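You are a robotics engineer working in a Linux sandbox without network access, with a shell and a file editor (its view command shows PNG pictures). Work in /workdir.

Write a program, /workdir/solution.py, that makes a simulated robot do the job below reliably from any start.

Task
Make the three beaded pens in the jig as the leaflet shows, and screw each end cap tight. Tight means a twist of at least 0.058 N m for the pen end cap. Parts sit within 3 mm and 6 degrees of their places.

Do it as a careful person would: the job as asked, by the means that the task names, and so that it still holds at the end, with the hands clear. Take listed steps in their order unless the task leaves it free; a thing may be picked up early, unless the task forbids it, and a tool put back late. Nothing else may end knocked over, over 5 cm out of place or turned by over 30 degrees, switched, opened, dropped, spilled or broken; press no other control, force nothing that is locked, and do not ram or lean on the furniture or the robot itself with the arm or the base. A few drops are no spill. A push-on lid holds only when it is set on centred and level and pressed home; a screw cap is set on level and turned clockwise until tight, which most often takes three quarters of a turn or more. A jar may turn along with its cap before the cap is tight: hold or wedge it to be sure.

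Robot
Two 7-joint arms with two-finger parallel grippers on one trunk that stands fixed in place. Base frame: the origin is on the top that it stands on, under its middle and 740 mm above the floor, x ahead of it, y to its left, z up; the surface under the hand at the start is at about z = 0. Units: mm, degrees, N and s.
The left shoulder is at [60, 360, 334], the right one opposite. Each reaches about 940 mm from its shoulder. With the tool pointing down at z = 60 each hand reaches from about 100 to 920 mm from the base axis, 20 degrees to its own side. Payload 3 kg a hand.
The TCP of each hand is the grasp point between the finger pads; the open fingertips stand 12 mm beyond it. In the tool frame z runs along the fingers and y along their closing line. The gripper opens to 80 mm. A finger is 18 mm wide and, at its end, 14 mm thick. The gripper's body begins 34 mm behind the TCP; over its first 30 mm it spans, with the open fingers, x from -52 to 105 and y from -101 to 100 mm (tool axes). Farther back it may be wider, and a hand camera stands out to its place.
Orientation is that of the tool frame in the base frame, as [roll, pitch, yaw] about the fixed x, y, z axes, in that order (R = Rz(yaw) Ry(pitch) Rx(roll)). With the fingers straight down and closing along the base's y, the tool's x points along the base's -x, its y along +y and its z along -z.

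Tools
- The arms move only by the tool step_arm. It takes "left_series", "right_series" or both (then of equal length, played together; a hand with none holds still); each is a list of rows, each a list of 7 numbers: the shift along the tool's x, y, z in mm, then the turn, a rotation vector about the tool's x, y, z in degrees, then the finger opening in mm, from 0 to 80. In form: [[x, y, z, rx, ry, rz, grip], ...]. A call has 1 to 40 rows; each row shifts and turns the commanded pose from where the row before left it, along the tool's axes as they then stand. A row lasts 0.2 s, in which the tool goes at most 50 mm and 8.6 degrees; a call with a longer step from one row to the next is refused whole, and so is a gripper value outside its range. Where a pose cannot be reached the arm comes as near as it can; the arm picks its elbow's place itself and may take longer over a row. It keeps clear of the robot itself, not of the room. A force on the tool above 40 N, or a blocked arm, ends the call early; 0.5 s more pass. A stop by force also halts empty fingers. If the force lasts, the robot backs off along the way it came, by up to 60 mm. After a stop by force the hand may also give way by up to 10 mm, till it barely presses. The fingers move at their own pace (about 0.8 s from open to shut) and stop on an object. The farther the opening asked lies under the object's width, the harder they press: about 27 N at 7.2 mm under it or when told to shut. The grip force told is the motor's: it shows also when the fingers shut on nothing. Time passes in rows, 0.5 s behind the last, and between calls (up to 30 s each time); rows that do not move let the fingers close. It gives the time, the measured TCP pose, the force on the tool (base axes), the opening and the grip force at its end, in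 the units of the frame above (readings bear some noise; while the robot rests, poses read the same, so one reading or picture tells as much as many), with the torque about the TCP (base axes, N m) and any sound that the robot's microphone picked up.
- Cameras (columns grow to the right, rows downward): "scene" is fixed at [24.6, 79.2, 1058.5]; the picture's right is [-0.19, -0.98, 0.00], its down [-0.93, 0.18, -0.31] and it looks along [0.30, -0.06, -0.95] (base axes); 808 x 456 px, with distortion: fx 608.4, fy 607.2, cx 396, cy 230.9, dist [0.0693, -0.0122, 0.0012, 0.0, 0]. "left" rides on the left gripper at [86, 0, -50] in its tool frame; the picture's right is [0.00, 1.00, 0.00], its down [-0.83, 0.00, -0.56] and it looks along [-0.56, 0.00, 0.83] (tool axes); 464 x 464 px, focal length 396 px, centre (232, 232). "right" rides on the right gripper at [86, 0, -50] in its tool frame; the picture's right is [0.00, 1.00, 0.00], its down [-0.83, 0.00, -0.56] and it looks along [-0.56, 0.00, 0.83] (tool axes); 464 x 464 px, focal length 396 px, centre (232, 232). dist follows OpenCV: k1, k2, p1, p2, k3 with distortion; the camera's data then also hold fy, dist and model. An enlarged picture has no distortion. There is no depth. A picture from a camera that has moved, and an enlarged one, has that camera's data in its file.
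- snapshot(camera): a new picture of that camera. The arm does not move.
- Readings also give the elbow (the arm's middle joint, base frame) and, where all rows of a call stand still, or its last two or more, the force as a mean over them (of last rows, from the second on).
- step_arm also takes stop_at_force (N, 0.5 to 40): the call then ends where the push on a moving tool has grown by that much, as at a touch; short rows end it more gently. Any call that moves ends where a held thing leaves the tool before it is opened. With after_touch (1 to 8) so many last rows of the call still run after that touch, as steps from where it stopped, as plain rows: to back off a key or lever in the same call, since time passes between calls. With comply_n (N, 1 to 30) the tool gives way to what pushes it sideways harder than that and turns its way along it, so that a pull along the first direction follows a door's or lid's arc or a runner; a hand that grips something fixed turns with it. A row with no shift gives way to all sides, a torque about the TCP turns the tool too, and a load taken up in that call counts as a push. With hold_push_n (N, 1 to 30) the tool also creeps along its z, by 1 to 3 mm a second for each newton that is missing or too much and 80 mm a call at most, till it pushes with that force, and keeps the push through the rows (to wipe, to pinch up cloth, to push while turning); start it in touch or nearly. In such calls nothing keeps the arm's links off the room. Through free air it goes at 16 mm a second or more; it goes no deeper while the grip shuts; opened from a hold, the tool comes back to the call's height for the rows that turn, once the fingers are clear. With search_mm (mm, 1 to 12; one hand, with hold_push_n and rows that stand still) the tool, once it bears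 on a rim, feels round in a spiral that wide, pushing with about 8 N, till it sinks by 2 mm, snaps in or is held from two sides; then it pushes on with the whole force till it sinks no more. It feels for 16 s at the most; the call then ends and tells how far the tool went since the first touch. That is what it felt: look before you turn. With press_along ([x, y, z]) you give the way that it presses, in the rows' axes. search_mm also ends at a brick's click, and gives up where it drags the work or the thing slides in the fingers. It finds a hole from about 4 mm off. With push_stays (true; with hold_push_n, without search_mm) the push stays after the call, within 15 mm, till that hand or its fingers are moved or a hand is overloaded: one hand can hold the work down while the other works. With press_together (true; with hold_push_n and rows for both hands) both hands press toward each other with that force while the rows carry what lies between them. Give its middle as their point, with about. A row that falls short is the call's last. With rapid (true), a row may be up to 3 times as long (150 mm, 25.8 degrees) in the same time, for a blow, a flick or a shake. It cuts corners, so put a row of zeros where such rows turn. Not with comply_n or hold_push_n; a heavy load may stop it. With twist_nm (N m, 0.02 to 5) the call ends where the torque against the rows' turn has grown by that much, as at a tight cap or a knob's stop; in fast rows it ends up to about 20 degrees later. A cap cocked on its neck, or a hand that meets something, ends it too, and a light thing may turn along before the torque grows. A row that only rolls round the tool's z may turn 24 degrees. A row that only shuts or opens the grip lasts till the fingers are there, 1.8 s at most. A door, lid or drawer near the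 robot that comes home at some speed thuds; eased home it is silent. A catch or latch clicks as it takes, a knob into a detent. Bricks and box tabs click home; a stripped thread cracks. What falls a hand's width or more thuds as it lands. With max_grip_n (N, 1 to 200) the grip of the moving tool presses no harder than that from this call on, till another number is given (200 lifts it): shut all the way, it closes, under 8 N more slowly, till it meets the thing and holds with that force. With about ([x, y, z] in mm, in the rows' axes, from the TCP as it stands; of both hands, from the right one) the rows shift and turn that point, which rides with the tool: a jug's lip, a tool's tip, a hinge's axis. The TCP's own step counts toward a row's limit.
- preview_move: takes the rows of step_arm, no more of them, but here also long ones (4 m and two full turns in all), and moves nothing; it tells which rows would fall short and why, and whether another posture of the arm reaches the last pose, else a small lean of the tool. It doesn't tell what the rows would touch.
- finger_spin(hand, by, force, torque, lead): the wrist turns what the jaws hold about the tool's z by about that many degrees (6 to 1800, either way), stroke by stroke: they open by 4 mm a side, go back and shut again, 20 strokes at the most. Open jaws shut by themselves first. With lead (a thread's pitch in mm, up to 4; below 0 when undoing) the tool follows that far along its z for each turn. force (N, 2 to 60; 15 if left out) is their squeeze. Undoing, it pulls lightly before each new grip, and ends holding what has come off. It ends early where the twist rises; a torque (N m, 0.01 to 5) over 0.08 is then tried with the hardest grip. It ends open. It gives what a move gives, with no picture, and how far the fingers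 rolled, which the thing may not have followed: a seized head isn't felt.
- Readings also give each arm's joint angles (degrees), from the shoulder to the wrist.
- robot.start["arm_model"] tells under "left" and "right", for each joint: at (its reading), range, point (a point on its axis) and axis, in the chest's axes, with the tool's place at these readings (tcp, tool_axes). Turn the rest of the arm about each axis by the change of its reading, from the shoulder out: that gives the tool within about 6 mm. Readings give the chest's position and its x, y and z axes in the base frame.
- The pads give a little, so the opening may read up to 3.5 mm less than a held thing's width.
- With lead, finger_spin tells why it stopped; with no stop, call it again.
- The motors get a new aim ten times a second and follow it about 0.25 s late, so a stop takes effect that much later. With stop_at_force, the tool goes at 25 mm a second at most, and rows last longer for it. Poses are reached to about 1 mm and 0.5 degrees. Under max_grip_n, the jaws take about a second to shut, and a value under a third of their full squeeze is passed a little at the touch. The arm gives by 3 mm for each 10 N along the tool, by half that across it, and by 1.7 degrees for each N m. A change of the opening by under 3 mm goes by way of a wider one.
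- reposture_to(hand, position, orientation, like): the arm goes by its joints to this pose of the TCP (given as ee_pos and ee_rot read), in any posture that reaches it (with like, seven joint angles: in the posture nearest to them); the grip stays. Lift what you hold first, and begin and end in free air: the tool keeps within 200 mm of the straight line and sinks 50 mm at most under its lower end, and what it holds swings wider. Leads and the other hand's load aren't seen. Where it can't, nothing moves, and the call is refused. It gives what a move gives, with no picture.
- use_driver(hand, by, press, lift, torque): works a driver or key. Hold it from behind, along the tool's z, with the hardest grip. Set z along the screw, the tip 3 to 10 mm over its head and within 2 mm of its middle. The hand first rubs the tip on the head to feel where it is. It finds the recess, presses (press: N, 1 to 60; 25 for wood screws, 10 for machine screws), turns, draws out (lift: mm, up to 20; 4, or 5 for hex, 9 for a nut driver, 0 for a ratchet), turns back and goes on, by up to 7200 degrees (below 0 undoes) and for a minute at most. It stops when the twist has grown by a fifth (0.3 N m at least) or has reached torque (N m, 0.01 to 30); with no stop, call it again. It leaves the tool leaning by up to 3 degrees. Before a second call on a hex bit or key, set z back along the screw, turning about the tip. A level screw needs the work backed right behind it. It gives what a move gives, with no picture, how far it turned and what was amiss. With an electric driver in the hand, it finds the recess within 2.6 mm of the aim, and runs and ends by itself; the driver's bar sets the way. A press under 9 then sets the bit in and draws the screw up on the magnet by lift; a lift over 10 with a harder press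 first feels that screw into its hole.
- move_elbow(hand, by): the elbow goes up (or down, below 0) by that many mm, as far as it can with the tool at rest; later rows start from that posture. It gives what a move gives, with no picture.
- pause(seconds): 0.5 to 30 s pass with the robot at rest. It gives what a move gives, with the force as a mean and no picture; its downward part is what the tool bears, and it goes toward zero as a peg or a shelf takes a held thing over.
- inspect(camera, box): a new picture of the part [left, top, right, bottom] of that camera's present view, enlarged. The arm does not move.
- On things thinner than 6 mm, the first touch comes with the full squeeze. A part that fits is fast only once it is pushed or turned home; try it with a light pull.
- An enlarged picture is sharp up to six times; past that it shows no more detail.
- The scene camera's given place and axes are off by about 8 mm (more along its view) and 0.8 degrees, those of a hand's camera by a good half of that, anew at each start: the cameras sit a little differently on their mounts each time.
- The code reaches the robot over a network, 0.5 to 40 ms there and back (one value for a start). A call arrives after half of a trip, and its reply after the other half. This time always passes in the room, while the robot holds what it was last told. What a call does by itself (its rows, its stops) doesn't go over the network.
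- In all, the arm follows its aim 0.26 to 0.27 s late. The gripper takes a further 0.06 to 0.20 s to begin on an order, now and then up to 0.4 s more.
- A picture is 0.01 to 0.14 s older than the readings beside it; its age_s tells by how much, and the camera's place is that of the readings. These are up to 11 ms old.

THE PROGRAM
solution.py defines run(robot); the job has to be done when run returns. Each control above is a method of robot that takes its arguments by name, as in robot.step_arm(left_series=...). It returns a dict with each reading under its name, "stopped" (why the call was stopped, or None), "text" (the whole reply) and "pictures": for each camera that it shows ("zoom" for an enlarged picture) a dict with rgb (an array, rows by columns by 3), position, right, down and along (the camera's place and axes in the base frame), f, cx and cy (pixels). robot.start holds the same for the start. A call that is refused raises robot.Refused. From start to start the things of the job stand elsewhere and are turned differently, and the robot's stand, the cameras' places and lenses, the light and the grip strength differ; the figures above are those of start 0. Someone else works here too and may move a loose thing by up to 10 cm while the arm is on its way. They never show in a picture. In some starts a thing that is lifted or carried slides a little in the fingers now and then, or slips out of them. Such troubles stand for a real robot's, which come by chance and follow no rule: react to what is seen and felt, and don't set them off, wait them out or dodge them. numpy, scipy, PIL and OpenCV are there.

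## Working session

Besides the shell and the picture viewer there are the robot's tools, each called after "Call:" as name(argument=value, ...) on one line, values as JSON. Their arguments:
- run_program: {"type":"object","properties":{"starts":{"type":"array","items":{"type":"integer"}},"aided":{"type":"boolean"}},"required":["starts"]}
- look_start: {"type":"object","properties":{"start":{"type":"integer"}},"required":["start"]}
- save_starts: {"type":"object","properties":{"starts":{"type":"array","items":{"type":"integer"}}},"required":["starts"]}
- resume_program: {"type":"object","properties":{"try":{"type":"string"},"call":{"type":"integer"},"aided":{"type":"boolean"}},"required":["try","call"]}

Start 0 reads:
time: 0.0
left_ee_pos: [499.9, 190.8, 349.5]
left_ee_rot: [-180.0, 0.0, -180.0]
left_force: [-0.7, 0.5, 0.0]
left_moment: [0.01, -0.01, -0.02]
left_grip_width: 80.0
left_gripper_force: 0.0
left_joint angles: [12.3, -14.0, 8.2, 131.3, 2.2, 62.5, 19.3]
left_elbow: [60.9, 347.2, 659.0]
right_ee_pos: [569.2, -283.4, 343.0]
right_ee_rot: [-180.0, 0.0, 180.0]
right_force: [-0.6, 0.0, 0.1]
right_moment: [0.01, -0.04, 0.0]
right_grip_width: 80.2
right_gripper_force: 0.0
right_joint angles: [4.4, -6.0, 4.0, 123.9, 0.5, 62.1, 8.2]
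right_elbow: [109.8, -350.8, 657.1]
chest position: [-0.2, 0.0, 334.0]
chest axes: [[1.0, 0.0, 0.0], [0.0, 1.0, 0.0], [0.0, 0.0, 1.0]]
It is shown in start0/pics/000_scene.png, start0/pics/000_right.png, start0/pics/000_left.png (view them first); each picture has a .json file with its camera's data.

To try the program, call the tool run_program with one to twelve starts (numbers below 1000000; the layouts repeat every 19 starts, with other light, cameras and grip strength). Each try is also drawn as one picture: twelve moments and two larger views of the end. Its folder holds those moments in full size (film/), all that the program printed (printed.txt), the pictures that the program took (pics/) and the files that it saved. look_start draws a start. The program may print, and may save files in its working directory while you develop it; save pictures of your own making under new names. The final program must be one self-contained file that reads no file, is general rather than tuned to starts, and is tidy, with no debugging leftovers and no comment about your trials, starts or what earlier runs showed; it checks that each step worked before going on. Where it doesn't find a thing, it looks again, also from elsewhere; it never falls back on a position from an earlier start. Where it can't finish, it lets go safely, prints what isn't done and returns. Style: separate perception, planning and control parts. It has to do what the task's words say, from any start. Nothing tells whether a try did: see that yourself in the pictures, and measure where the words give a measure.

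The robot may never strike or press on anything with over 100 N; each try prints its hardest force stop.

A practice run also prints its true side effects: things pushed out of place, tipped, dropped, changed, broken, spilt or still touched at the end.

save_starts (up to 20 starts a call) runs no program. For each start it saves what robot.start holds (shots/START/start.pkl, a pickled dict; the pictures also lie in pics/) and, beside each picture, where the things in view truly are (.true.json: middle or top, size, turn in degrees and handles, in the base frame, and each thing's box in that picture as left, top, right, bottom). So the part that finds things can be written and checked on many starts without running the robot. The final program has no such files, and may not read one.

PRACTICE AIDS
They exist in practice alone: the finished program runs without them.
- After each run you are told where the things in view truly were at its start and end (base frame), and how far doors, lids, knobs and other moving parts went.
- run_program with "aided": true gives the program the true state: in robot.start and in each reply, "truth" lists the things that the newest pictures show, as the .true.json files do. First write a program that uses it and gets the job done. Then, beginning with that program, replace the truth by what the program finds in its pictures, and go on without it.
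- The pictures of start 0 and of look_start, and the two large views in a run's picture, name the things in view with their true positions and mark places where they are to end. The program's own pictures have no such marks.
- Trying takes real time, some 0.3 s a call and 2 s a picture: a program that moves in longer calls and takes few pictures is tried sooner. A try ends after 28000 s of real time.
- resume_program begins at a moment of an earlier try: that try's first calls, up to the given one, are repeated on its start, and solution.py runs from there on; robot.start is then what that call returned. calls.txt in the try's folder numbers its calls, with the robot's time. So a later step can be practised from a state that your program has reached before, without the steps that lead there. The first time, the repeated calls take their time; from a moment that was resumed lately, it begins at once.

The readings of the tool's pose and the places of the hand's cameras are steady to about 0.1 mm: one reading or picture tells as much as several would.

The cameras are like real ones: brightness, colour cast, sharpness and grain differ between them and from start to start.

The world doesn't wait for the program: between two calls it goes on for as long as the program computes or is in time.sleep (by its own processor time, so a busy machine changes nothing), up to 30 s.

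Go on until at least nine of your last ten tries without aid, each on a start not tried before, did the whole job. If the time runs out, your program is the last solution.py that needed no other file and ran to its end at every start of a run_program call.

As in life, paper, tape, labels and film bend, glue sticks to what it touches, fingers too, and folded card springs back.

```bash
cd /workdir; ls -laR . | head -50; for f in start0/pics/*.json; do echo $f; cat $f; echo; done; nproc; free -g; python3 -c "import cv2, scipy, numpy; print(cv2.__version__, scipy.__version__, numpy.__version__)"
```

```text
.:
total 16
drwxr-xr-x  4 agent agent 4096 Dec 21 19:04 .
drwxr-xr-x 22 root  root  4096 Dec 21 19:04 ..
drwxr-xr-x  2 agent agent 4096 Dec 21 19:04 pics
drwxr-xr-x  3 agent agent 4096 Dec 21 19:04 start0

./pics:
total 8
drwxr-xr-x 2 agent agent 4096 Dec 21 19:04 .
drwxr-xr-x 4 agent agent 4096 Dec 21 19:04 ..

./start0:
total 12
drwxr-xr-x 3 agent agent 4096 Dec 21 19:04 .
drwxr-xr-x 4 agent agent 4096 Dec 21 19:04 ..
drwxr-xr-x 2 agent agent 4096 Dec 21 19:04 pics

./start0/pics:
total 1008
drwxr-xr-x 2 agent agent   4096 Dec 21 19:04 .
drwxr-xr-x 3 agent agent   4096 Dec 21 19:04 ..
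-rw-r--r-- 1 agent agent    192 Jan  1  1970 000_left.json
-rw-r--r-- 1 agent agent 253989 Jan  1  1970 000_left.png
-rw-r--r-- 1 agent agent    192 Jan  1  1970 000_right.json
-rw-r--r-- 1 agent agent 261477 Jan  1  1970 000_right.png
-rw-r--r-- 1 agent agent    270 Jan  1  1970 000_scene.json
-rw-r--r-- 1 agent agent 489199 Jan  1  1970 000_scene.png
start0/pics/000_left.json
{"position": [414.0, 190.4, 400.1], "right": [-0.0012, 1.0, 0.0007], "down": [0.8269, 0.0006, 0.5623], "along": [0.5623, 0.0013, -0.8269], "f": 395.6, "cx": 232.0, "cy": 232.0, "age_s": 0.021}
start0/pics/000_right.json
{"position": [482.9, -283.4, 392.9], "right": [-0.001, 1.0, 0.0009], "down": [0.8268, 0.0004, 0.5625], "along": [0.5625, 0.0013, -0.8268], "f": 395.6, "cx": 232.0, "cy": 232.0, "age_s": 0.027}
start0/pics/000_scene.json
{"position": [24.6, 79.2, 1058.5], "right": [-0.1864, -0.9825, 0.0], "down": [-0.9346, 0.1773, -0.3082], "along": [0.3028, -0.0574, -0.9513], "f": 608.4, "cx": 396.0, "cy": 230.9, "fy": 607.2, "dist": [0.0693, -0.0122, 0.0012, 0.0, 0], "model": "radial", "age_s": 0.123}
2
               total        used        free      shared  buff/cache   available
Mem:               3           0           3           0           0           3
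Swap:              0           0           0
4.12.0 1.16.1 2.3.5
```

View /workdir/start0/pics/000_scene.png

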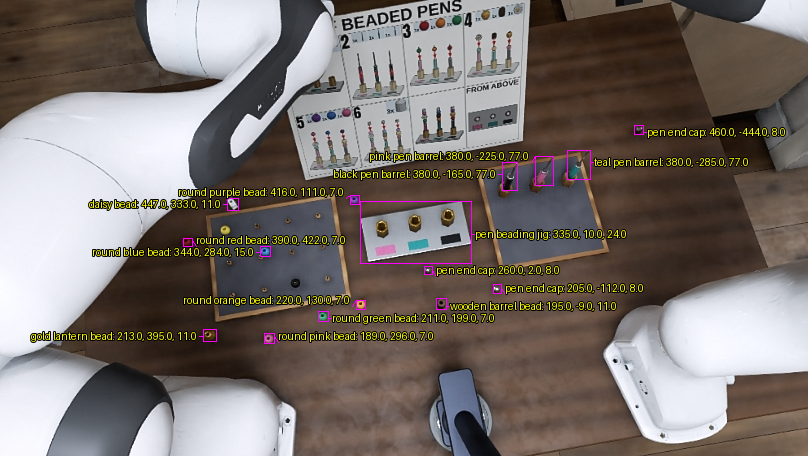

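View /workdir/start0/pics/000_right.png

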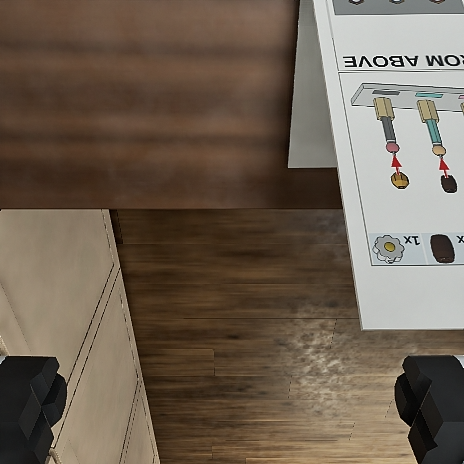

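View /workdir/start0/pics/000_left.png

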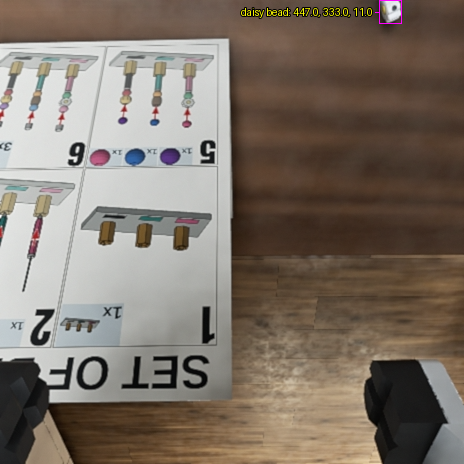

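Call:
save_starts(starts=[0,1,2,3,4,5,6,7,8,9,10,11,12,13,14,15,16,17,18])

```text
shots/0: start.pkl, pics/000_scene.true.json, pics/000_right.true.json, pics/000_left.true.json
shots/1: start.pkl, pics/000_scene.true.json, pics/000_right.true.json, pics/000_left.true.json
shots/2: start.pkl, pics/000_scene.true.json, pics/000_right.true.json, pics/000_left.true.json
shots/3: start.pkl, pics/000_scene.true.json, pics/000_right.true.json, pics/000_left.true.json
shots/4: start.pkl, pics/000_scene.true.json, pics/000_right.true.json, pics/000_left.true.json
shots/5: start.pkl, pics/000_scene.true.json, pics/000_right.true.json, pics/000_left.true.json
shots/6: start.pkl, pics/000_scene.true.json, pics/000_right.true.json, pics/000_left.true.json
shots/7: start.pkl, pics/000_scene.true.json, pics/000_right.true.json, pics/000_left.true.json
shots/8: start.pkl, pics/000_scene.true.json, pics/000_right.true.json, pics/000_left.true.json
shots/9: start.pkl, pics/000_scene.true.json, pics/000_right.true.json, pics/000_left.true.json
shots/10: start.pkl, pics/000_scene.true.json, pics/000_right.true.json, pics/000_left.true.json
shots/11: start.pkl, pics/000_scene.true.json, pics/000_right.true.json, pics/000_left.true.json
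shots/12: start.pkl, pics/000_scene.true.json, pics/000_right.true.json, pics/000_left.true.json
shots/13: start.pkl, pics/000_scene.true.json, pics/000_right.true.json, pics/000_left.true.json
shots/14: start.pkl, pics/000_scene.true.json, pics/000_right.true.json, pics/000_left.true.json
shots/15: start.pkl, pics/000_scene.true.json, pics/000_right.true.json, pics/000_left.true.json
shots/16: start.pkl, pics/000_scene.true.json, pics/000_right.true.json, pics/000_left.true.json
shots/17: start.pkl, pics/000_scene.true.json, pics/000_right.true.json, pics/000_left.true.json
shots/18: start.pkl, pics/000_scene.true.json, pics/000_right.true.json, pics/000_left.true.json
```

Call:
look_start(start=1)

```text
time: 0.0
left_ee_pos: [484.1, 264.1, 338.0]
left_ee_rot: [180.0, 0.0, 180.0]
left_force: [-0.3, -0.5, 0.5]
left_moment: [0.03, 0.0, 0.01]
left_grip_width: 80.0
left_gripper_force: 0.0
left_joint angles: [5.3, -19.9, 7.0, 138.7, 2.7, 61.0, 10.5]
left_elbow: [31.2, 353.6, 661.4]
right_ee_pos: [659.8, -168.4, 308.3]
right_ee_rot: [-180.0, 0.0, 180.0]
right_force: [0.2, -0.3, -0.4]
right_moment: [-0.03, -0.04, 0.01]
right_grip_width: 80.1
right_gripper_force: 0.0
right_joint angles: [14.7, 15.2, 3.3, 102.0, -1.0, 62.9, 18.3]
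right_elbow: [215.7, -312.5, 618.4]
chest position: [0.1, 0.1, 334.1]
chest axes: [[1.0, 0.0, 0.0], [0.0, 1.0, 0.0], [0.0, 0.0, 1.0]]
pictures: runs/002_start1/pics/000_scene.png, runs/002_start1/pics/000_right.png, runs/002_start1/pics/000_left.png
```

```bash
cd /workdir; ls shots/0 shots/0/pics; cat shots/0/pics/000_scene.true.json; echo; cat shots/1/pics/000_scene.true.json; python3 -c "
import pickle
s=pickle.load(open('shots/0/start.pkl','rb'))
for k,v in s.items():
    if k=='pictures':
        for c,p in v.items(): print(c,{a:(b if a!='rgb' else b.shape) for a,b in p.items()})
    else: print(k,v)
"
```

```text
shots/0:
pics
start.pkl

shots/0/pics:
000_left.json
000_left.png
000_left.true.json
000_right.json
000_right.png
000_right.true.json
000_scene.json
000_scene.png
000_scene.true.json
{"time_s": 0.0, "things": [{"name": "pen beading jig", "centre": [335.0, 10.0, 24.0], "size": [190.0, 85.0, 48.0], "yaw": -90.0, "tilt": 0, "foot_top_z": [0.0, 48.0], "box": [360, 201, 471, 263]}, {"name": "pink pen barrel", "centre": [380.0, -225.0, 77.0], "size": [12.0, 13.0, 138.0], "yaw": -90.0, "tilt": 0, "foot_top_z": [8.0, 146.0], "box": [535, 156, 553, 185]}, {"name": "round green bead", "centre": [211.0, 199.0, 7.0], "size": [17.0, 17.0, 15.0], "yaw": 166.0, "tilt": 0, "foot_top_z": [0.0, 15.0], "box": [318, 311, 328, 321]}, {"name": "daisy bead", "centre": [447.0, 333.0, 11.0], "size": [22.0, 10.0, 22.0], "yaw": -155.0, "tilt": 0, "foot_top_z": [0.0, 22.0], "box": [227, 198, 238, 210]}, {"name": "round pink bead", "centre": [189.0, 296.0, 7.0], "size": [17.0, 17.0, 15.0], "yaw": -101.0, "tilt": 0, "foot_top_z": [0.0, 15.0], "box": [264, 333, 274, 343]}, {"name": "teal pen barrel", "centre": [380.0, -285.0, 77.0], "size": [12.0, 13.0, 138.0], "yaw": -90.0, "tilt": 0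, "foot_top_z": [8.0, 146.0], "box": [567, 150, 590, 179]}, {"name": "round orange bead", "centre": [220.0, 130.0, 7.0], "size": [17.0, 17.0, 15.0], "yaw": 119.0, "tilt": 0, "foot_top_z": [0.0, 15.0], "box": [356, 300, 365, 309]}, {"name": "wooden barrel bead", "centre": [195.0, -9.0, 11.0], "size": [18.0, 18.0, 22.0], "yaw": 16.0, "tilt": 0, "foot_top_z": [0.0, 22.0], "box": [436, 298, 446, 309]}, {"name": "round blue bead", "centre": [344.0, 284.0, 15.0], "size": [17.0, 17.0, 15.0], "yaw": -63.0, "tilt": 0, "foot_top_z": [8.0, 23.0], "box": [260, 246, 270, 256]}, {"name": "black pen barrel", "centre": [380.0, -165.0, 77.0], "size": [12.0, 13.0, 138.0], "yaw": -90.0, "tilt": 0, "foot_top_z": [8.0, 146.0], "box": [502, 162, 517, 190]}, {"name": "round red bead", "centre": [390.0, 422.0, 7.0], "size": [17.0, 17.0, 15.0], "yaw": 56.0, "tilt": 0, "foot_top_z": [0.0, 15.0], "box": [183, 238, 192, 246]}, {"name": "gold lantern bead", "centre": [213.0, 395.0, 11.0], "size": [21.0, 21.0, 22.0], "yaw": -13.0, "tilt": 0, "foot_top_z": [0.0, 22.0], "box": [203, 329, 216, 341]}, {"name": "round purple bead", "centre": [416.0, 111.0, 7.0], "size": [17.0, 17.0, 15.0], "yaw": -123.0, "tilt": 0, "foot_top_z": [0.0, 15.0], "box": [350, 195, 359, 204]}, {"name": "pen end cap", "centre": [260.0, 2.0, 8.0], "size": [13.0, 13.0, 15.0], "yaw": -157.0, "tilt": 0, "foot_top_z": [0.0, 15.0], "box": [424, 266, 432, 274]}, {"name": "pen end cap", "centre": [205.0, -112.0, 8.0], "size": [13.0, 13.0, 15.0], "yaw": 154.0, "tilt": 0, "foot_top_z": [0.0, 15.0], "box": [493, 284, 501, 293]}, {"name": "pen end cap", "centre": [460.0, -444.0, 8.0], "size": [13.0, 13.0, 15.0], "yaw": 122.0, "tilt": 0, "foot_top_z": [0.0, 15.0], "box": [634, 125, 643, 134]}]}
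{"time_s": 0.0, "things": [{"name": "pen beading jig", "centre": [322.0, 52.0, 24.0], "size": [190.0, 85.0, 48.0], "yaw": -94.0, "tilt": 0, "foot_top_z": [0.0, 48.0], "box": [331, 187, 454, 267]}, {"name": "pink pen barrel", "centre": [380.0, -175.0, 77.0], "size": [12.0, 13.0, 138.0], "yaw": -90.0, "tilt": 0, "foot_top_z": [8.0, 146.0], "box": [533, 202, 555, 224]}, {"name": "round green bead", "centre": [233.0, 278.0, 15.0], "size": [17.0, 17.0, 15.0], "yaw": -24.0, "tilt": 0, "foot_top_z": [8.0, 23.0], "box": [241, 241, 251, 250]}, {"name": "daisy bead", "centre": [342.0, 268.0, 19.0], "size": [22.0, 10.0, 22.0], "yaw": 6.0, "tilt": 0, "foot_top_z": [8.0, 30.0], "box": [266, 178, 275, 191]}, {"name": "round pink bead", "centre": [419.0, 71.0, 7.0], "size": [17.0, 17.0, 15.0], "yaw": 136.0, "tilt": 0, "foot_top_z": [0.0, 15.0], "box": [390, 166, 400, 176]}, {"name": "teal pen barrel", "centre": [380.0, -235.0, 77.0], "size": [12.0, 13.0, 138.0], "yaw": -90.0, "tilt": 0, "foot_top_z": [8.0, 146.0], "box": [570, 211, 596, 233]}, {"name": "round orange bead", "centre": [219.0, 175.0, 7.0], "size": [17.0, 17.0, 15.0], "yaw": -146.0, "tilt": 0, "foot_top_z": [0.0, 15.0], "box": [300, 264, 311, 274]}, {"name": "wooden barrel bead", "centre": [414.0, 4.0, 11.0], "size": [18.0, 18.0, 22.0], "yaw": 91.0, "tilt": 0, "foot_top_z": [0.0, 22.0], "box": [428, 176, 438, 188]}, {"name": "round blue bead", "centre": [258.0, 431.0, 15.0], "size": [17.0, 17.0, 15.0], "yaw": -22.0, "tilt": 0, "foot_top_z": [8.0, 23.0], "box": [156, 206, 167, 215]}, {"name": "black pen barrel", "centre": [380.0, -115.0, 77.0], "size": [12.0, 13.0, 138.0], "yaw": -90.0, "tilt": 0, "foot_top_z": [8.0, 146.0], "box": [496, 192, 514, 216]}, {"name": "round red bead", "centre": [354.0, 454.0, 15.0], "size": [17.0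, 17.0, 15.0], "yaw": -2.0, "tilt": 0, "foot_top_z": [8.0, 23.0], "box": [162, 149, 172, 159]}, {"name": "gold lantern bead", "centre": [391.0, 382.0, 19.0], "size": [21.0, 21.0, 22.0], "yaw": -154.0, "tilt": 0, "foot_top_z": [8.0, 30.0], "box": [207, 136, 221, 150]}, {"name": "round purple bead", "centre": [307.0, 176.0, 7.0], "size": [17.0, 17.0, 15.0], "yaw": -88.0, "tilt": 0, "foot_top_z": [0.0, 15.0], "box": [314, 214, 324, 224]}, {"name": "pen end cap", "centre": [242.0, -81.0, 16.0], "size": [13.0, 13.0, 15.0], "yaw": -104.0, "tilt": 0, "foot_top_z": [8.0, 23.0], "box": [456, 287, 465, 295]}, {"name": "pen end cap", "centre": [371.0, -272.0, 16.0], "size": [13.0, 13.0, 15.0], "yaw": 158.0, "tilt": 0, "foot_top_z": [8.0, 23.0], "box": [586, 238, 596, 247]}, {"name": "pen end cap", "centre": [302.0, -326.0, 8.0], "size": [13.0, 13.0, 15.0], "yaw": -132.0, "tilt": 0, "foot_top_z": [0.0, 15.0], "box": [610, 287, 621, 296]}]}stopped None
text time: 0.0
left_ee_pos: [499.9, 190.8, 349.5]
left_ee_rot: [-180.0, 0.0, -180.0]
left_force: [-0.7, 0.5, 0.0]
left_moment: [0.01, -0.01, -0.02]
left_grip_width: 80.0
left_gripper_force: 0.0
left_joint angles: [12.3, -14.0, 8.2, 131.3, 2.2, 62.5, 19.3]
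left_elbow: [60.9, 347.2, 659.0]
right_ee_pos: [569.2, -283.4, 343.0]
right_ee_rot: [-180.0, 0.0, 180.0]
right_force: [-0.6, 0.0, 0.1]
right_moment: [0.01, -0.04, 0.0]
right_grip_width: 80.2
right_gripper_force: 0.0
right_joint angles: [4.4, -6.0, 4.0, 123.9, 0.5, 62.1, 8.2]
right_elbow: [109.8, -350.8, 657.1]
chest position: [-0.2, 0.0, 334.0]
chest axes: [[1.0, 0.0, 0.0], [0.0, 1.0, 0.0], [0.0, 0.0, 1.0]]
time 0.0
left_ee_pos [499.9, 190.8, 349.5]
left_ee_rot [-180.0, 0.0, -180.0]
left_force [-0.7, 0.5, 0.0]
left_moment [0.01, -0.01, -0.02]
left_grip_width 80.0
left_gripper_force 0.0
left_joint angles [12.3, -14.0, 8.2, 131.3, 2.2, 62.5, 19.3]
left_elbow [60.9, 347.2, 659.0]
right_ee_pos [569.2, -283.4, 343.0]
right_ee_rot [-180.0, 0.0, 180.0]
right_force [-0.6, 0.0, 0.1]
right_moment [0.01, -0.04, 0.0]
right_grip_width 80.2
right_gripper_force 0.0
right_joint angles [4.4, -6.0, 4.0, 123.9, 0.5, 62.1, 8.2]
right_elbow [109.8, -350.8, 657.1]
chest position [-0.2, 0.0, 334.0]
chest axes [[1.0, 0.0, 0.0], [0.0, 1.0, 0.0], [0.0, 0.0, 1.0]]
scene {'position': array([  24.6,   79.2, 1058.5]), 'right': array([-0.1864, -0.9825,  0.    ]), 'down': array([-0.9346,  0.1773, -0.3082]), 'along': array([ 0.3028, -0.0574, -0.9513]), 'f': 608.4, 'cx': 396.0, 'cy': 230.9, 'fy': 607.2, 'dist': array([ 0.0693, -0.0122,  0.0012,  0.    ,  0.    ]), 'model': 'radial', 'age_s': 0.123, 'rgb': (456, 808, 3)}
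right {'position': array([ 482.9, -283.4,  392.9]), 'right': array([-1.e-03,  1.e+00,  9.e-04]), 'down': array([8.268e-01, 4.000e-04, 5.625e-01]), 'along': array([ 0.5625,  0.0013, -0.8268]), 'f': 395.6, 'cx': 232.0, 'cy': 232.0, 'age_s': 0.027, 'rgb': (464, 464, 3)}
left {'position': array([414. , 190.4, 400.1]), 'right': array([-1.2e-03,  1.0e+00,  7.0e-04]), 'down': array([8.269e-01, 6.000e-04, 5.623e-01]), 'along': array([ 0.5623,  0.0013, -0.8269]), 'f': 395.6, 'cx': 232.0, 'cy': 232.0, 'age_s': 0.021, 'rgb': (464, 464, 3)}
arm_model {'left': {'at': [12.34, -14.01, 8.19, 131.34, 2.23, 62.55, 19.26], 'range': [[-164.0, 164.0], [-99.0, 99.0], [-164.0, 164.0], [6.0, 174.0], [-164.0, 164.0], [-33.0, 179.0], [-209.0, 119.0]], 'point': [[60.0, 360.0, 0.0], [60.0, 360.0, 0.0], [-14.7, 376.3, 306.6], [60.2, 347.9, 326.4], [416.7, 220.0, 222.5], [416.7, 220.0, 222.5], [499.7, 190.9, 115.5]], 'axis': [[0.0, 0.0, -1.0], [0.2136, 0.9769, 0.0], [0.2365, -0.0517, -0.9703], [0.3465, 0.9374, 0.0345], [-0.8377, 0.2927, 0.461], [0.3299, 0.944, 0.0], [0.0, 0.0, 1.0]], 'slides': [False, False, False, False, False, False, False], 'tcp': [499.7, 190.9, 15.5], 'tool_axes': [[-1.0, 0.0, 0.0], [0.0, 1.0, 0.0], [0.0, 0.0, -1.0]]}, 'right': {'at': [4.42, -6.0, 4.02, 123.93, 0.48, 62.06, 8.2], 'range': [[-164.0, 164.0], [-99.0, 99.0], [-164.0, 164.0], [6.0, 174.0], [-164.0, 164.0], [-33.0, 179.0], [-209.0, 119.0]], 'point': [[60.0, -360.0, 0.0], [60.0, -360.0, 0.0], [27.0, -362.5, 314.3], [108.2, -350.5, 322.9], [482.1, -295.9, 215.9], [482.1, -295.9, 215.9], [569.2, -283.3, 108.9]], 'axis': [[0.0, 0.0, 1.0], [-0.0771, 0.997, 0.0], [-0.1043, -0.0081, 0.9945], [-0.1465, 0.9892, -0.0073], [0.8744, 0.126, -0.4686], [-0.1426, 0.9898, 0.0], [0.0, 0.0, -1.0]], 'slides': [False, False, False, False,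 False, False, False], 'tcp': [569.2, -283.4, 8.9], 'tool_axes': [[-1.0, 0.0, 0.0], [0.0, 1.0, 0.0], [0.0, 0.0, -1.0]]}}
```

View /workdir/runs/002_start1/pics/000_scene.png

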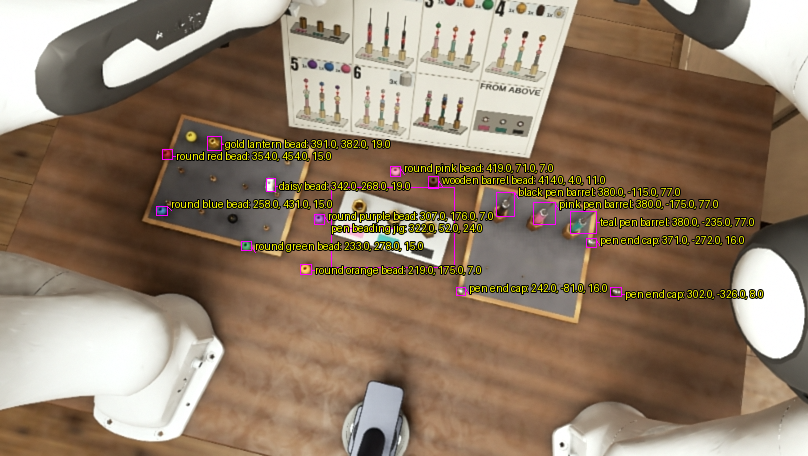

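```bash
cd /workdir; mkdir -p tmp; python3 -c "
import pickle, numpy as np, cv2, json
ims=[]
for s in range(19):
    d=pickle.load(open(f'shots/{s}/start.pkl','rb'))
    im=d['pictures']['scene']['rgb'].copy()
    cv2.putText(im,str(s),(5,25),0,0.9,(255,0,0),2)
    ims.append(im); print(s,im.shape,d['pictures']['scene']['position'],d['pictures']['scene']['along'],d['pictures']['scene']['f'],d['left_ee_pos'],d['right_ee_pos'],d['chest position'], d['pictures']['left']['f'], d['pictures']['left']['rgb'].shape, d['arm_model']['left']['point'][0], d['arm_model']['right']['point'][0])
ims.append(ims[0]*0)
for k in range(4):
    sub=ims[k*6:k*6+6]
    while len(sub)<6: sub.append(ims[0]*0)
    m=np.vstack([np.hstack(sub[i*2:i*2+2]) for i in range(3)])
    cv2.imwrite(f'tmp/m{k}.png',m[:,:,::-1])
"
python3 -c "
import json
for s in range(19):
    t=json.load(open(f'/workdir/shots/{s}/pics/000_scene.true.json'))['things']
    print(s, ' | '.join('%s %d,%d,%d y%d t%d'%(x['name'].replace('round ','').replace(' bead','').replace('pen ',''),*x['centre'],x['yaw'],x['tilt']) for x in t))
"
```

```text
0 (456, 808, 3) [  24.6   79.2 1058.5] [ 0.3028 -0.0574 -0.9513] 608.4 [499.9, 190.8, 349.5] [569.2, -283.4, 343.0] [-0.2, 0.0, 334.0] 395.6 (464, 464, 3) [60.0, 360.0, 0.0] [60.0, -360.0, 0.0]
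1 (456, 808, 3) [  78.2   -4.9 1013.6] [ 0.238   0.0567 -0.9696] 608.4 [484.1, 264.1, 338.0] [659.8, -168.4, 308.3] [0.1, 0.1, 334.1] 395.6 (464, 464, 3) [60.0, 360.0, 0.0] [60.0, -360.0, 0.0]
2 (456, 808, 3) [  32.6  -53.8 1056.3] [ 0.2119  0.0394 -0.9765] 608.4 [613.6, 321.9, 292.4] [494.1, -212.3, 280.8] [-0.2, 0.1, 333.9] 395.6 (464, 464, 3) [60.0, 360.0, 0.0] [60.0, -360.0, 0.0]
3 (456, 808, 3) [  -3.4  -32.2 1017.9] [ 0.2949 -0.0133 -0.9554] 608.4 [672.3, 115.3, 248.3] [484.0, -330.2, 346.9] [0.0, -0.0, 334.0] 395.6 (464, 464, 3) [60.0, 360.0, 0.0] [60.0, -360.0, 0.0]
4 (456, 808, 3) [-171.4 -309.   836.8] [ 0.5617  0.4113 -0.7179] 597.9 [475.7, 381.3, 316.6] [599.6, -146.3, 328.0] [-0.1, -0.1, 334.0] 395.6 (464, 464, 3) [60.0, 360.0, 0.0] [60.0, -360.0, 0.0]
5 (456, 808, 3) [ 50.8 690.  667.3] [ 0.3019 -0.7294 -0.6139] 551.8 [596.6, 263.9, 309.0] [549.3, -225.8, 278.3] [0.1, 0.1, 334.0] 395.6 (464, 464, 3) [60.0, 360.0, 0.0] [60.0, -360.0, 0.0]
6 (456, 808, 3) [ -19.8 -145.  1009.7] [ 0.3995  0.1231 -0.9084] 470.8 [622.1, 210.3, 297.5] [573.4, -322.5, 280.7] [-0.3, -0.1, 333.8] 395.6 (464, 464, 3) [60.0, 360.0, 0.0] [60.0, -360.0, 0.0]
7 (456, 808, 3) [-9.600e+01  4.000e-01  8.806e+02] [ 0.4104  0.003  -0.9119] 366.2 [666.0, 173.8, 327.3] [455.1, -278.0, 258.5] [-0.0, -0.2, 333.9] 395.6 (464, 464, 3) [60.0, 360.0, 0.0] [60.0, -360.0, 0.0]
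8 (456, 808, 3) [ -92.3 -132.6 1065.7] [ 0.3332  0.0978 -0.9378] 608.4 [544.1, 131.6, 250.4] [560.8, -380.4, 314.7] [0.0, 0.1, 334.0] 395.6 (464, 464, 3) [60.0, 360.0, 0.0] [60.0, -360.0, 0.0]
9 (456, 808, 3) [-22.   30.3 981.8] [ 0.2838 -0.0214 -0.9587] 591.3 [513.9, 202.4, 290.1] [540.0, -176.3, 314.4] [-0.1, -0.1, 334.0] 395.6 (464, 464, 3) [60.0, 360.0, 0.0] [60.0, -360.0, 0.0]
10 (456, 808, 3) [  13.  -656.8  834.2] [ 0.3923  0.4346 -0.8107] 608.4 [536.3, -19.2, 289.5] [460.6, -488.9, 300.0] [0.1, 0.0, 334.0] 395.6 (464, 464, 3) [60.0, 360.0, 0.0] [60.0, -360.0, 0.0]
11 (456, 808, 3) [ -68.6  -99.2 1044.6] [ 0.4636  0.1408 -0.8748] 568.8 [625.6, 275.3, 307.0] [473.0, -200.4, 249.4] [0.2, 0.1, 334.1] 395.6 (464, 464, 3) [60.0, 360.0, 0.0] [60.0, -360.0, 0.0]
12 (456, 808, 3) [  -2.2   82.3 1020.4] [ 0.2762  0.0091 -0.9611] 594.9 [511.2, 451.5, 276.6] [612.1, -64.4, 313.3] [0.1, 0.1, 333.9] 395.6 (464, 464, 3) [60.0, 360.0, 0.0] [60.0, -360.0, 0.0]
13 (456, 808, 3) [  92.3 -776.5  621. ] [ 0.3644  0.7208 -0.5896] 549.5 [550.7, 100.1, 244.0] [559.2, -351.6, 315.5] [-0.0, -0.1, 334.1] 395.6 (464, 464, 3) [60.0, 360.0, 0.0] [60.0, -360.0, 0.0]
14 (456, 808, 3) [  18.3 -682.5  740.6] [ 0.3445  0.5969 -0.7246] 592.7 [525.8, 294.5, 298.2] [510.5, -183.2, 328.0] [-0.1, -0.0, 333.9] 395.6 (464, 464, 3) [60.0, 360.0, 0.0] [60.0, -360.0, 0.0]
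15 (456, 808, 3) [132.2 718.  786.8] [ 0.2005 -0.5838 -0.7867] 489.3 [518.4, 300.9, 301.4] [547.9, -101.1, 343.5] [0.1, -0.1, 334.1] 395.6 (464, 464, 3) [60.0, 360.0, 0.0] [60.0, -360.0, 0.0]
16 (456, 808, 3) [-93.8  -6.6 882.6] [ 0.4355 -0.0435 -0.8992] 303.3 [670.0, 48.8, 255.9] [535.3, -410.0, 259.9] [0.1, 0.1, 334.0] 395.6 (464, 464, 3) [60.0, 360.0, 0.0] [60.0, -360.0, 0.0]
17 (456, 808, 3) [ -23.2  105.1 1056. ] [ 0.241  -0.1525 -0.9585] 536.5 [612.4, 95.0, 337.4] [420.6, -306.7, 282.3] [-0.0, 0.2, 333.9] 395.6 (464, 464, 3) [60.0, 360.0, 0.0] [60.0, -360.0, 0.0]
18 (456, 808, 3) [ 81.6 -43.  987.7] [ 0.2297  0.1069 -0.9674] 608.4 [431.4, 356.4, 327.4] [525.0, -90.5, 331.6] [0.1, -0.2, 334.0] 395.6 (464, 464, 3) [60.0, 360.0, 0.0] [60.0, -360.0, 0.0]
0 pening jig 335,10,24 y-90 t0 | pink barrel 380,-225,77 y-90 t0 | green 211,199,7 y166 t0 | daisy 447,333,11 y-155 t0 | pink 189,296,7 y-101 t0 | teal barrel 380,-285,77 y-90 t0 | orange 220,130,7 y119 t0 | wooden barrel 195,-9,11 y16 t0 | blue 344,284,15 y-63 t0 | black barrel 380,-165,77 y-90 t0 | red 390,422,7 y56 t0 | gold lantern 213,395,11 y-13 t0 | purple 416,111,7 y-123 t0 | end cap 260,2,8 y-157 t0 | end cap 205,-112,8 y154 t0 | end cap 460,-444,8 y122 t0
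1 pening jig 322,52,24 y-94 t0 | pink barrel 380,-175,77 y-90 t0 | green 233,278,15 y-24 t0 | daisy 342,268,19 y6 t0 | pink 419,71,7 y136 t0 | teal barrel 380,-235,77 y-90 t0 | orange 219,175,7 y-146 t0 | wooden barrel 414,4,11 y91 t0 | blue 258,431,15 y-22 t0 | black barrel 380,-115,77 y-90 t0 | red 354,454,15 y-2 t0 | gold lantern 391,382,19 y-154 t0 | purple 307,176,7 y-88 t0 | end cap 242,-81,16 y-104 t0 | end cap 371,-272,16 y158 t0 | end cap 302,-326,8 y-132 t0
2 pening jig 239,-44,24 y103 t0 | pink barrel 380,-275,77 y-90 t0 | green 292,343,7 y24 t0 | daisy 198,188,11 y-161 t180 | pink 339,-41,7 y-174 t0 | teal barrel 380,-335,77 y-90 t0 | orange 196,289,7 y-39 t180 | wooden barrel 209,134,11 y65 t0 | blue 424,-6,7 y-27 t0 | black barrel 380,-215,77 y-90 t0 | red 239,377,7 y-77 t0 | gold lantern 180,242,11 y-114 t0 | purple 373,251,15 y62 t0 | end cap 396,-81,8 y-123 t0 | end cap 304,-253,16 y103 t0 | end cap 534,-363,8 y38 t0
3 pening jig 327,-45,24 y-86 t0 | pink barrel 330,-275,77 y-90 t0 | green 425,302,7 y-62 t0 | daisy 334,246,19 y-99 t0 | pink 408,247,7 y-139 t0 | teal barrel 330,-335,77 y-90 t0 | orange 255,20,7 y11 t0 | wooden barrel 212,-122,11 y-165 t0 | blue 301,174,15 y177 t0 | black barrel 330,-215,77 y-90 t0 | red 376,152,15 y110 t0 | gold lantern 145,142,11 y116 t0 | purple 133,-5,7 y-152 t0 | end cap 229,-156,8 y-103 t0 | end cap 103,-226,8 y12 t0 | end cap 271,-428,8 y-98 t0
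4 pening jig 279,71,24 y93 t0 | pink barrel 380,-175,77 y-90 t0 | green 392,273,15 y-45 t0 | daisy 204,165,11 y27 t0 | pink 361,482,7 y-42 t0 | teal barrel 380,-235,77 y-90 t0 | orange 483,337,8 y-171 t45 | wooden barrel 203,71,11 y-53 t0 | blue 304,497,7 y-73 t0 | black barrel 380,-115,77 y-90 t0 | red 261,382,16 y-115 t81 | gold lantern 339,345,19 y107 t0 | purple 216,273,8 y72 t99 | end cap 181,-43,8 y48 t0 | end cap 276,-114,16 y87 t0 | yellow 393,415,20 y-91 t0
5 pening jig 335,10,24 y-90 t0 | pink barrel 380,-225,77 y-90 t0 | green 248,-27,7 y118 t0 | daisy 238,286,19 y-65 t0 | pink 182,-54,7 y-166 t0 | teal barrel 380,-285,77 y-90 t0 | orange 206,38,7 y170 t0 | wooden barrel 214,209,11 y-97 t0 | blue 413,91,7 y40 t0 | black barrel 380,-165,77 y-90 t0 | red 266,194,15 y92 t0 | gold lantern 312,185,19 y146 t0 | purple 195,116,7 y-87 t0 | end cap 255,10,8 y58 t0 | end cap 353,-365,8 y111 t0 | end cap 491,-317,8 y-68 t0
6 pening jig 335,-40,24 y-90 t0 | pink barrel 380,-275,77 y-90 t0 | green 477,289,7 y-118 t0 | daisy 224,118,19 y-169 t0 | pink 407,-74,7 y145 t0 | teal barrel 380,-335,77 y-90 t0 | orange 401,226,15 y-115 t0 | wooden barrel 303,238,19 y-29 t0 | blue 403,11,7 y-125 t0 | black barrel 380,-215,77 y-90 t0 | red 223,310,15 y-69 t0 | gold lantern 306,369,11 y83 t0 | purple 237,-8,7 y86 t0 | end cap 332,-238,16 y143 t0 | end cap 202,-314,8 y88 t0 | end cap 456,-402,8 y-7 t0
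7 pening jig 285,-90,24 y-90 t0 | pink barrel 330,-325,77 y-90 t0 | green 151,196,7 y-54 t0 | daisy 310,343,11 y122 t0 | pink 200,-150,7 y-52 t0 | teal barrel 330,-385,77 y-90 t0 | orange 372,-31,7 y-7 t0 | wooden barrel 148,-26,11 y-167 t0 | blue 204,316,7 y46 t0 | black barrel 330,-265,77 y-90 t0 | red 164,91,7 y-12 t0 | gold lantern 325,97,19 y-67 t0 | purple 426,180,7 y66 t0 | end cap 128,-168,8 y-104 t0 | end cap 193,-294,16 y171 t0 | end cap 502,-370,8 y-58 t0
8 pening jig 281,-36,24 y98 t0 | pink barrel 380,-275,77 y-90 t0 | green 296,101,15 y18 t0 | daisy 247,69,11 y-83 t180 | pink 378,-61,7 y-71 t0 | teal barrel 380,-335,77 y-90 t0 | orange 220,170,7 y-130 t0 | wooden barrel 219,329,11 y-3 t0 | blue 398,382,8 y-36 t81 | black barrel 380,-215,77 y-90 t0 | red 199,46,7 y-155 t0 | gold lantern 329,395,11 y2 t0 | purple 191,-31,7 y-22 t0 | end cap 362,-120,8 y-72 t0 | end cap 191,-281,8 y-152 t0 | end cap 324,-351,16 y16 t0
9 pening jig 224,-1,24 y152 t0 | pink barrel 380,-275,77 y-90 t0 | green 474,299,7 y-79 t0 | daisy 318,168,13 y-45 t90 | pink 401,86,7 y-81 t0 | teal barrel 380,-335,77 y-90 t0 | orange 259,148,15 y120 t0 | wooden barrel 218,135,11 y149 t0 | blue 482,237,8 y134 t135 | black barrel 380,-215,77 y-90 t0 | red 358,-12,7 y-38 t0 | gold lantern 329,368,10 y12 t90 | purple 425,153,15 y-176 t0 | end cap 337,-117,8 y-21 t0 | end cap 325,-305,16 y-99 t0 | end cap 184,-233,8 y57 t0
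10 pening jig 239,-139,24 y139 t0 | pink barrel 330,-375,77 y-90 t0 | green 381,-13,8 y-168 t44 | daisy 260,135,19 y96 t0 | pink 308,166,15 y6 t0 | teal barrel 330,-435,77 y-90 t0 | wooden barrel 312,199,19 y-103 t0 | black barrel 330,-315,77 y-90 t0 | red 364,151,15 y112 t0 | purple 375,-187,7 y84 t0 | end cap 371,-54,8 y68 t0 | end cap 240,-375,16 y-90 t0 | end cap 379,-496,7 y58 t161 | beaded leaflet 507,-165,133 y-89 t0 | barrel board 285,-375,19 y-90 t0 | yellow 345,199,20 y-90 t0
11 pening jig 335,-40,24 y-90 t0 | pink barrel 380,-275,77 y-90 t0 | green 237,82,7 y14 t0 | daisy 219,300,11 y-165 t90 | pink 279,368,7 y-37 t0 | teal barrel 380,-335,77 y-90 t0 | orange 193,240,7 y79 t0 | wooden barrel 421,146,19 y61 t0 | blue 218,151,7 y-159 t0 | black barrel 380,-215,77 y-90 t0 | red 203,24,7 y159 t0 | gold lantern 181,202,11 y115 t0 | purple 361,103,15 y-143 t0 | end cap 243,-35,8 y100 t0 | end cap 311,-302,16 y-155 t0 | end cap 507,-470,8 y146 t0
12 pening jig 241,42,24 y1 t0 | pink barrel 380,-225,77 y-90 t0 | green 332,134,7 y-21 t0 | daisy 451,319,11 y35 t0 | pink 249,204,15 y-49 t0 | teal barrel 380,-285,77 y-90 t0 | orange 367,245,15 y163 t0 | wooden barrel 261,287,19 y-97 t0 | blue 306,376,15 y-22 t0 | black barrel 380,-165,77 y-90 t0 | red 383,67,7 y-76 t0 | gold lantern 390,109,11 y-87 t0 | purple 261,402,7 y-161 t0 | end cap 364,-42,8 y85 t0 | end cap 247,-217,16 y104 t0 | end cap 145,-183,8 y-73 t0
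13 pening jig 335,-90,24 y-90 t0 | pink barrel 380,-325,77 y-90 t0 | green 315,326,7 y-66 t0 | daisy 253,-17,11 y14 t0 | pink 453,233,8 y136 t81 | teal barrel 380,-385,77 y-90 t0 | orange 201,307,7 y85 t0 | wooden barrel 376,196,19 y-141 t0 | blue 401,100,15 y107 t0 | black barrel 380,-265,77 y-90 t0 | red 205,87,7 y98 t0 | gold lantern 382,305,11 y9 t0 | purple 330,195,21 y-110 t0 | end cap 176,-164,8 y-38 t0 | end cap 126,-254,8 y-171 t0 | end cap 323,-397,16 y39 t0
14 pening jig 307,-77,24 y-174 t0 | pink barrel 380,-275,77 y-90 t0 | green 491,202,7 y54 t0 | daisy 296,354,11 y-63 t62 | pink 210,35,7 y169 t0 | teal barrel 380,-335,77 y-90 t0 | orange 311,263,15 y77 t0 | wooden barrel 251,30,11 y131 t0 | black barrel 380,-215,77 y-90 t0 | red 337,30,8 y-33 t99 | gold lantern 382,356,11 y-27 t0 | end cap 318,-316,16 y-64 t0 | end cap 308,-412,8 y-172 t0 | beaded leaflet 573,-53,133 y-84 t0 | yellow 395,299,20 y-90 t0 | bead peg board 335,215,13 y-90 t0
15 pening jig 335,60,24 y-90 t0 | pink barrel 380,-175,77 y-90 t0 | green 282,320,15 y-104 t0 | daisy 346,225,19 y-99 t0 | pink 334,182,7 y-13 t0 | teal barrel 380,-235,77 y-90 t0 | orange 244,343,15 y-45 t0 | wooden barrel 446,427,11 y-46 t0 | blue 207,469,7 y84 t0 | black barrel 380,-115,77 y-90 t0 | red 377,471,7 y-141 t0 | gold lantern 415,105,11 y-115 t0 | purple 252,90,7 y-19 t0 | end cap 176,-50,8 y18 t0 | end cap 211,-237,8 y-104 t0 | end cap 157,-256,8 y10 t0
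16 pening jig 335,-140,24 y-90 t0 | pink barrel 380,-375,77 y-90 t0 | green 184,-110,7 y154 t0 | daisy 206,210,11 y-73 t0 | pink 383,19,15 y-172 t0 | teal barrel 380,-435,77 y-90 t0 | orange 199,50,7 y-75 t0 | wooden barrel 220,6,11 y31 t0 | blue 241,174,15 y-170 t0 | black barrel 380,-315,77 y-90 t0 | red 224,-170,7 y-115 t0 | gold lantern 458,175,11 y70 t0 | purple 362,196,15 y36 t0 | end cap 201,-298,6 y-89 t90 | end cap 278,-467,16 y-54 t0 | beaded leaflet 557,-143,133 y-90 t0
17 pening jig 335,-90,24 y-90 t0 | pink barrel 380,-325,77 y-90 t0 | green 192,-35,7 y-33 t0 | daisy 260,303,11 y172 t0 | pink 413,5,8 y-131 t81 | teal barrel 380,-385,77 y-90 t0 | orange 462,200,8 y-45 t118 | wooden barrel 368,320,11 y95 t0 | blue 252,-68,7 y151 t0 | black barrel 380,-265,77 y-90 t0 | red 231,-11,7 y133 t0 | gold lantern 300,220,19 y61 t0 | purple 225,143,7 y114 t0 | end cap 330,-244,16 y-15 t0 | end cap 192,-374,8 y93 t0 | end cap 293,-545,8 y-110 t0
18 pening jig 335,60,24 y-90 t0 | pink barrel 380,-175,77 y-90 t0 | green 260,394,20 y-95 t0 | daisy 425,113,11 y-102 t0 | pink 258,31,7 y171 t0 | teal barrel 380,-235,77 y-90 t0 | orange 406,449,8 y-137 t62 | wooden barrel 330,239,19 y-105 t0 | blue 411,298,15 y-129 t0 | black barrel 380,-115,77 y-90 t0 | red 452,393,7 y54 t0 | gold lantern 187,44,11 y-54 t0 | purple 359,276,15 y-11 t0 | end cap 314,-79,16 y95 t0 | end cap 150,-124,8 y125 t0 | end cap 173,-224,8 y-129 t0
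```

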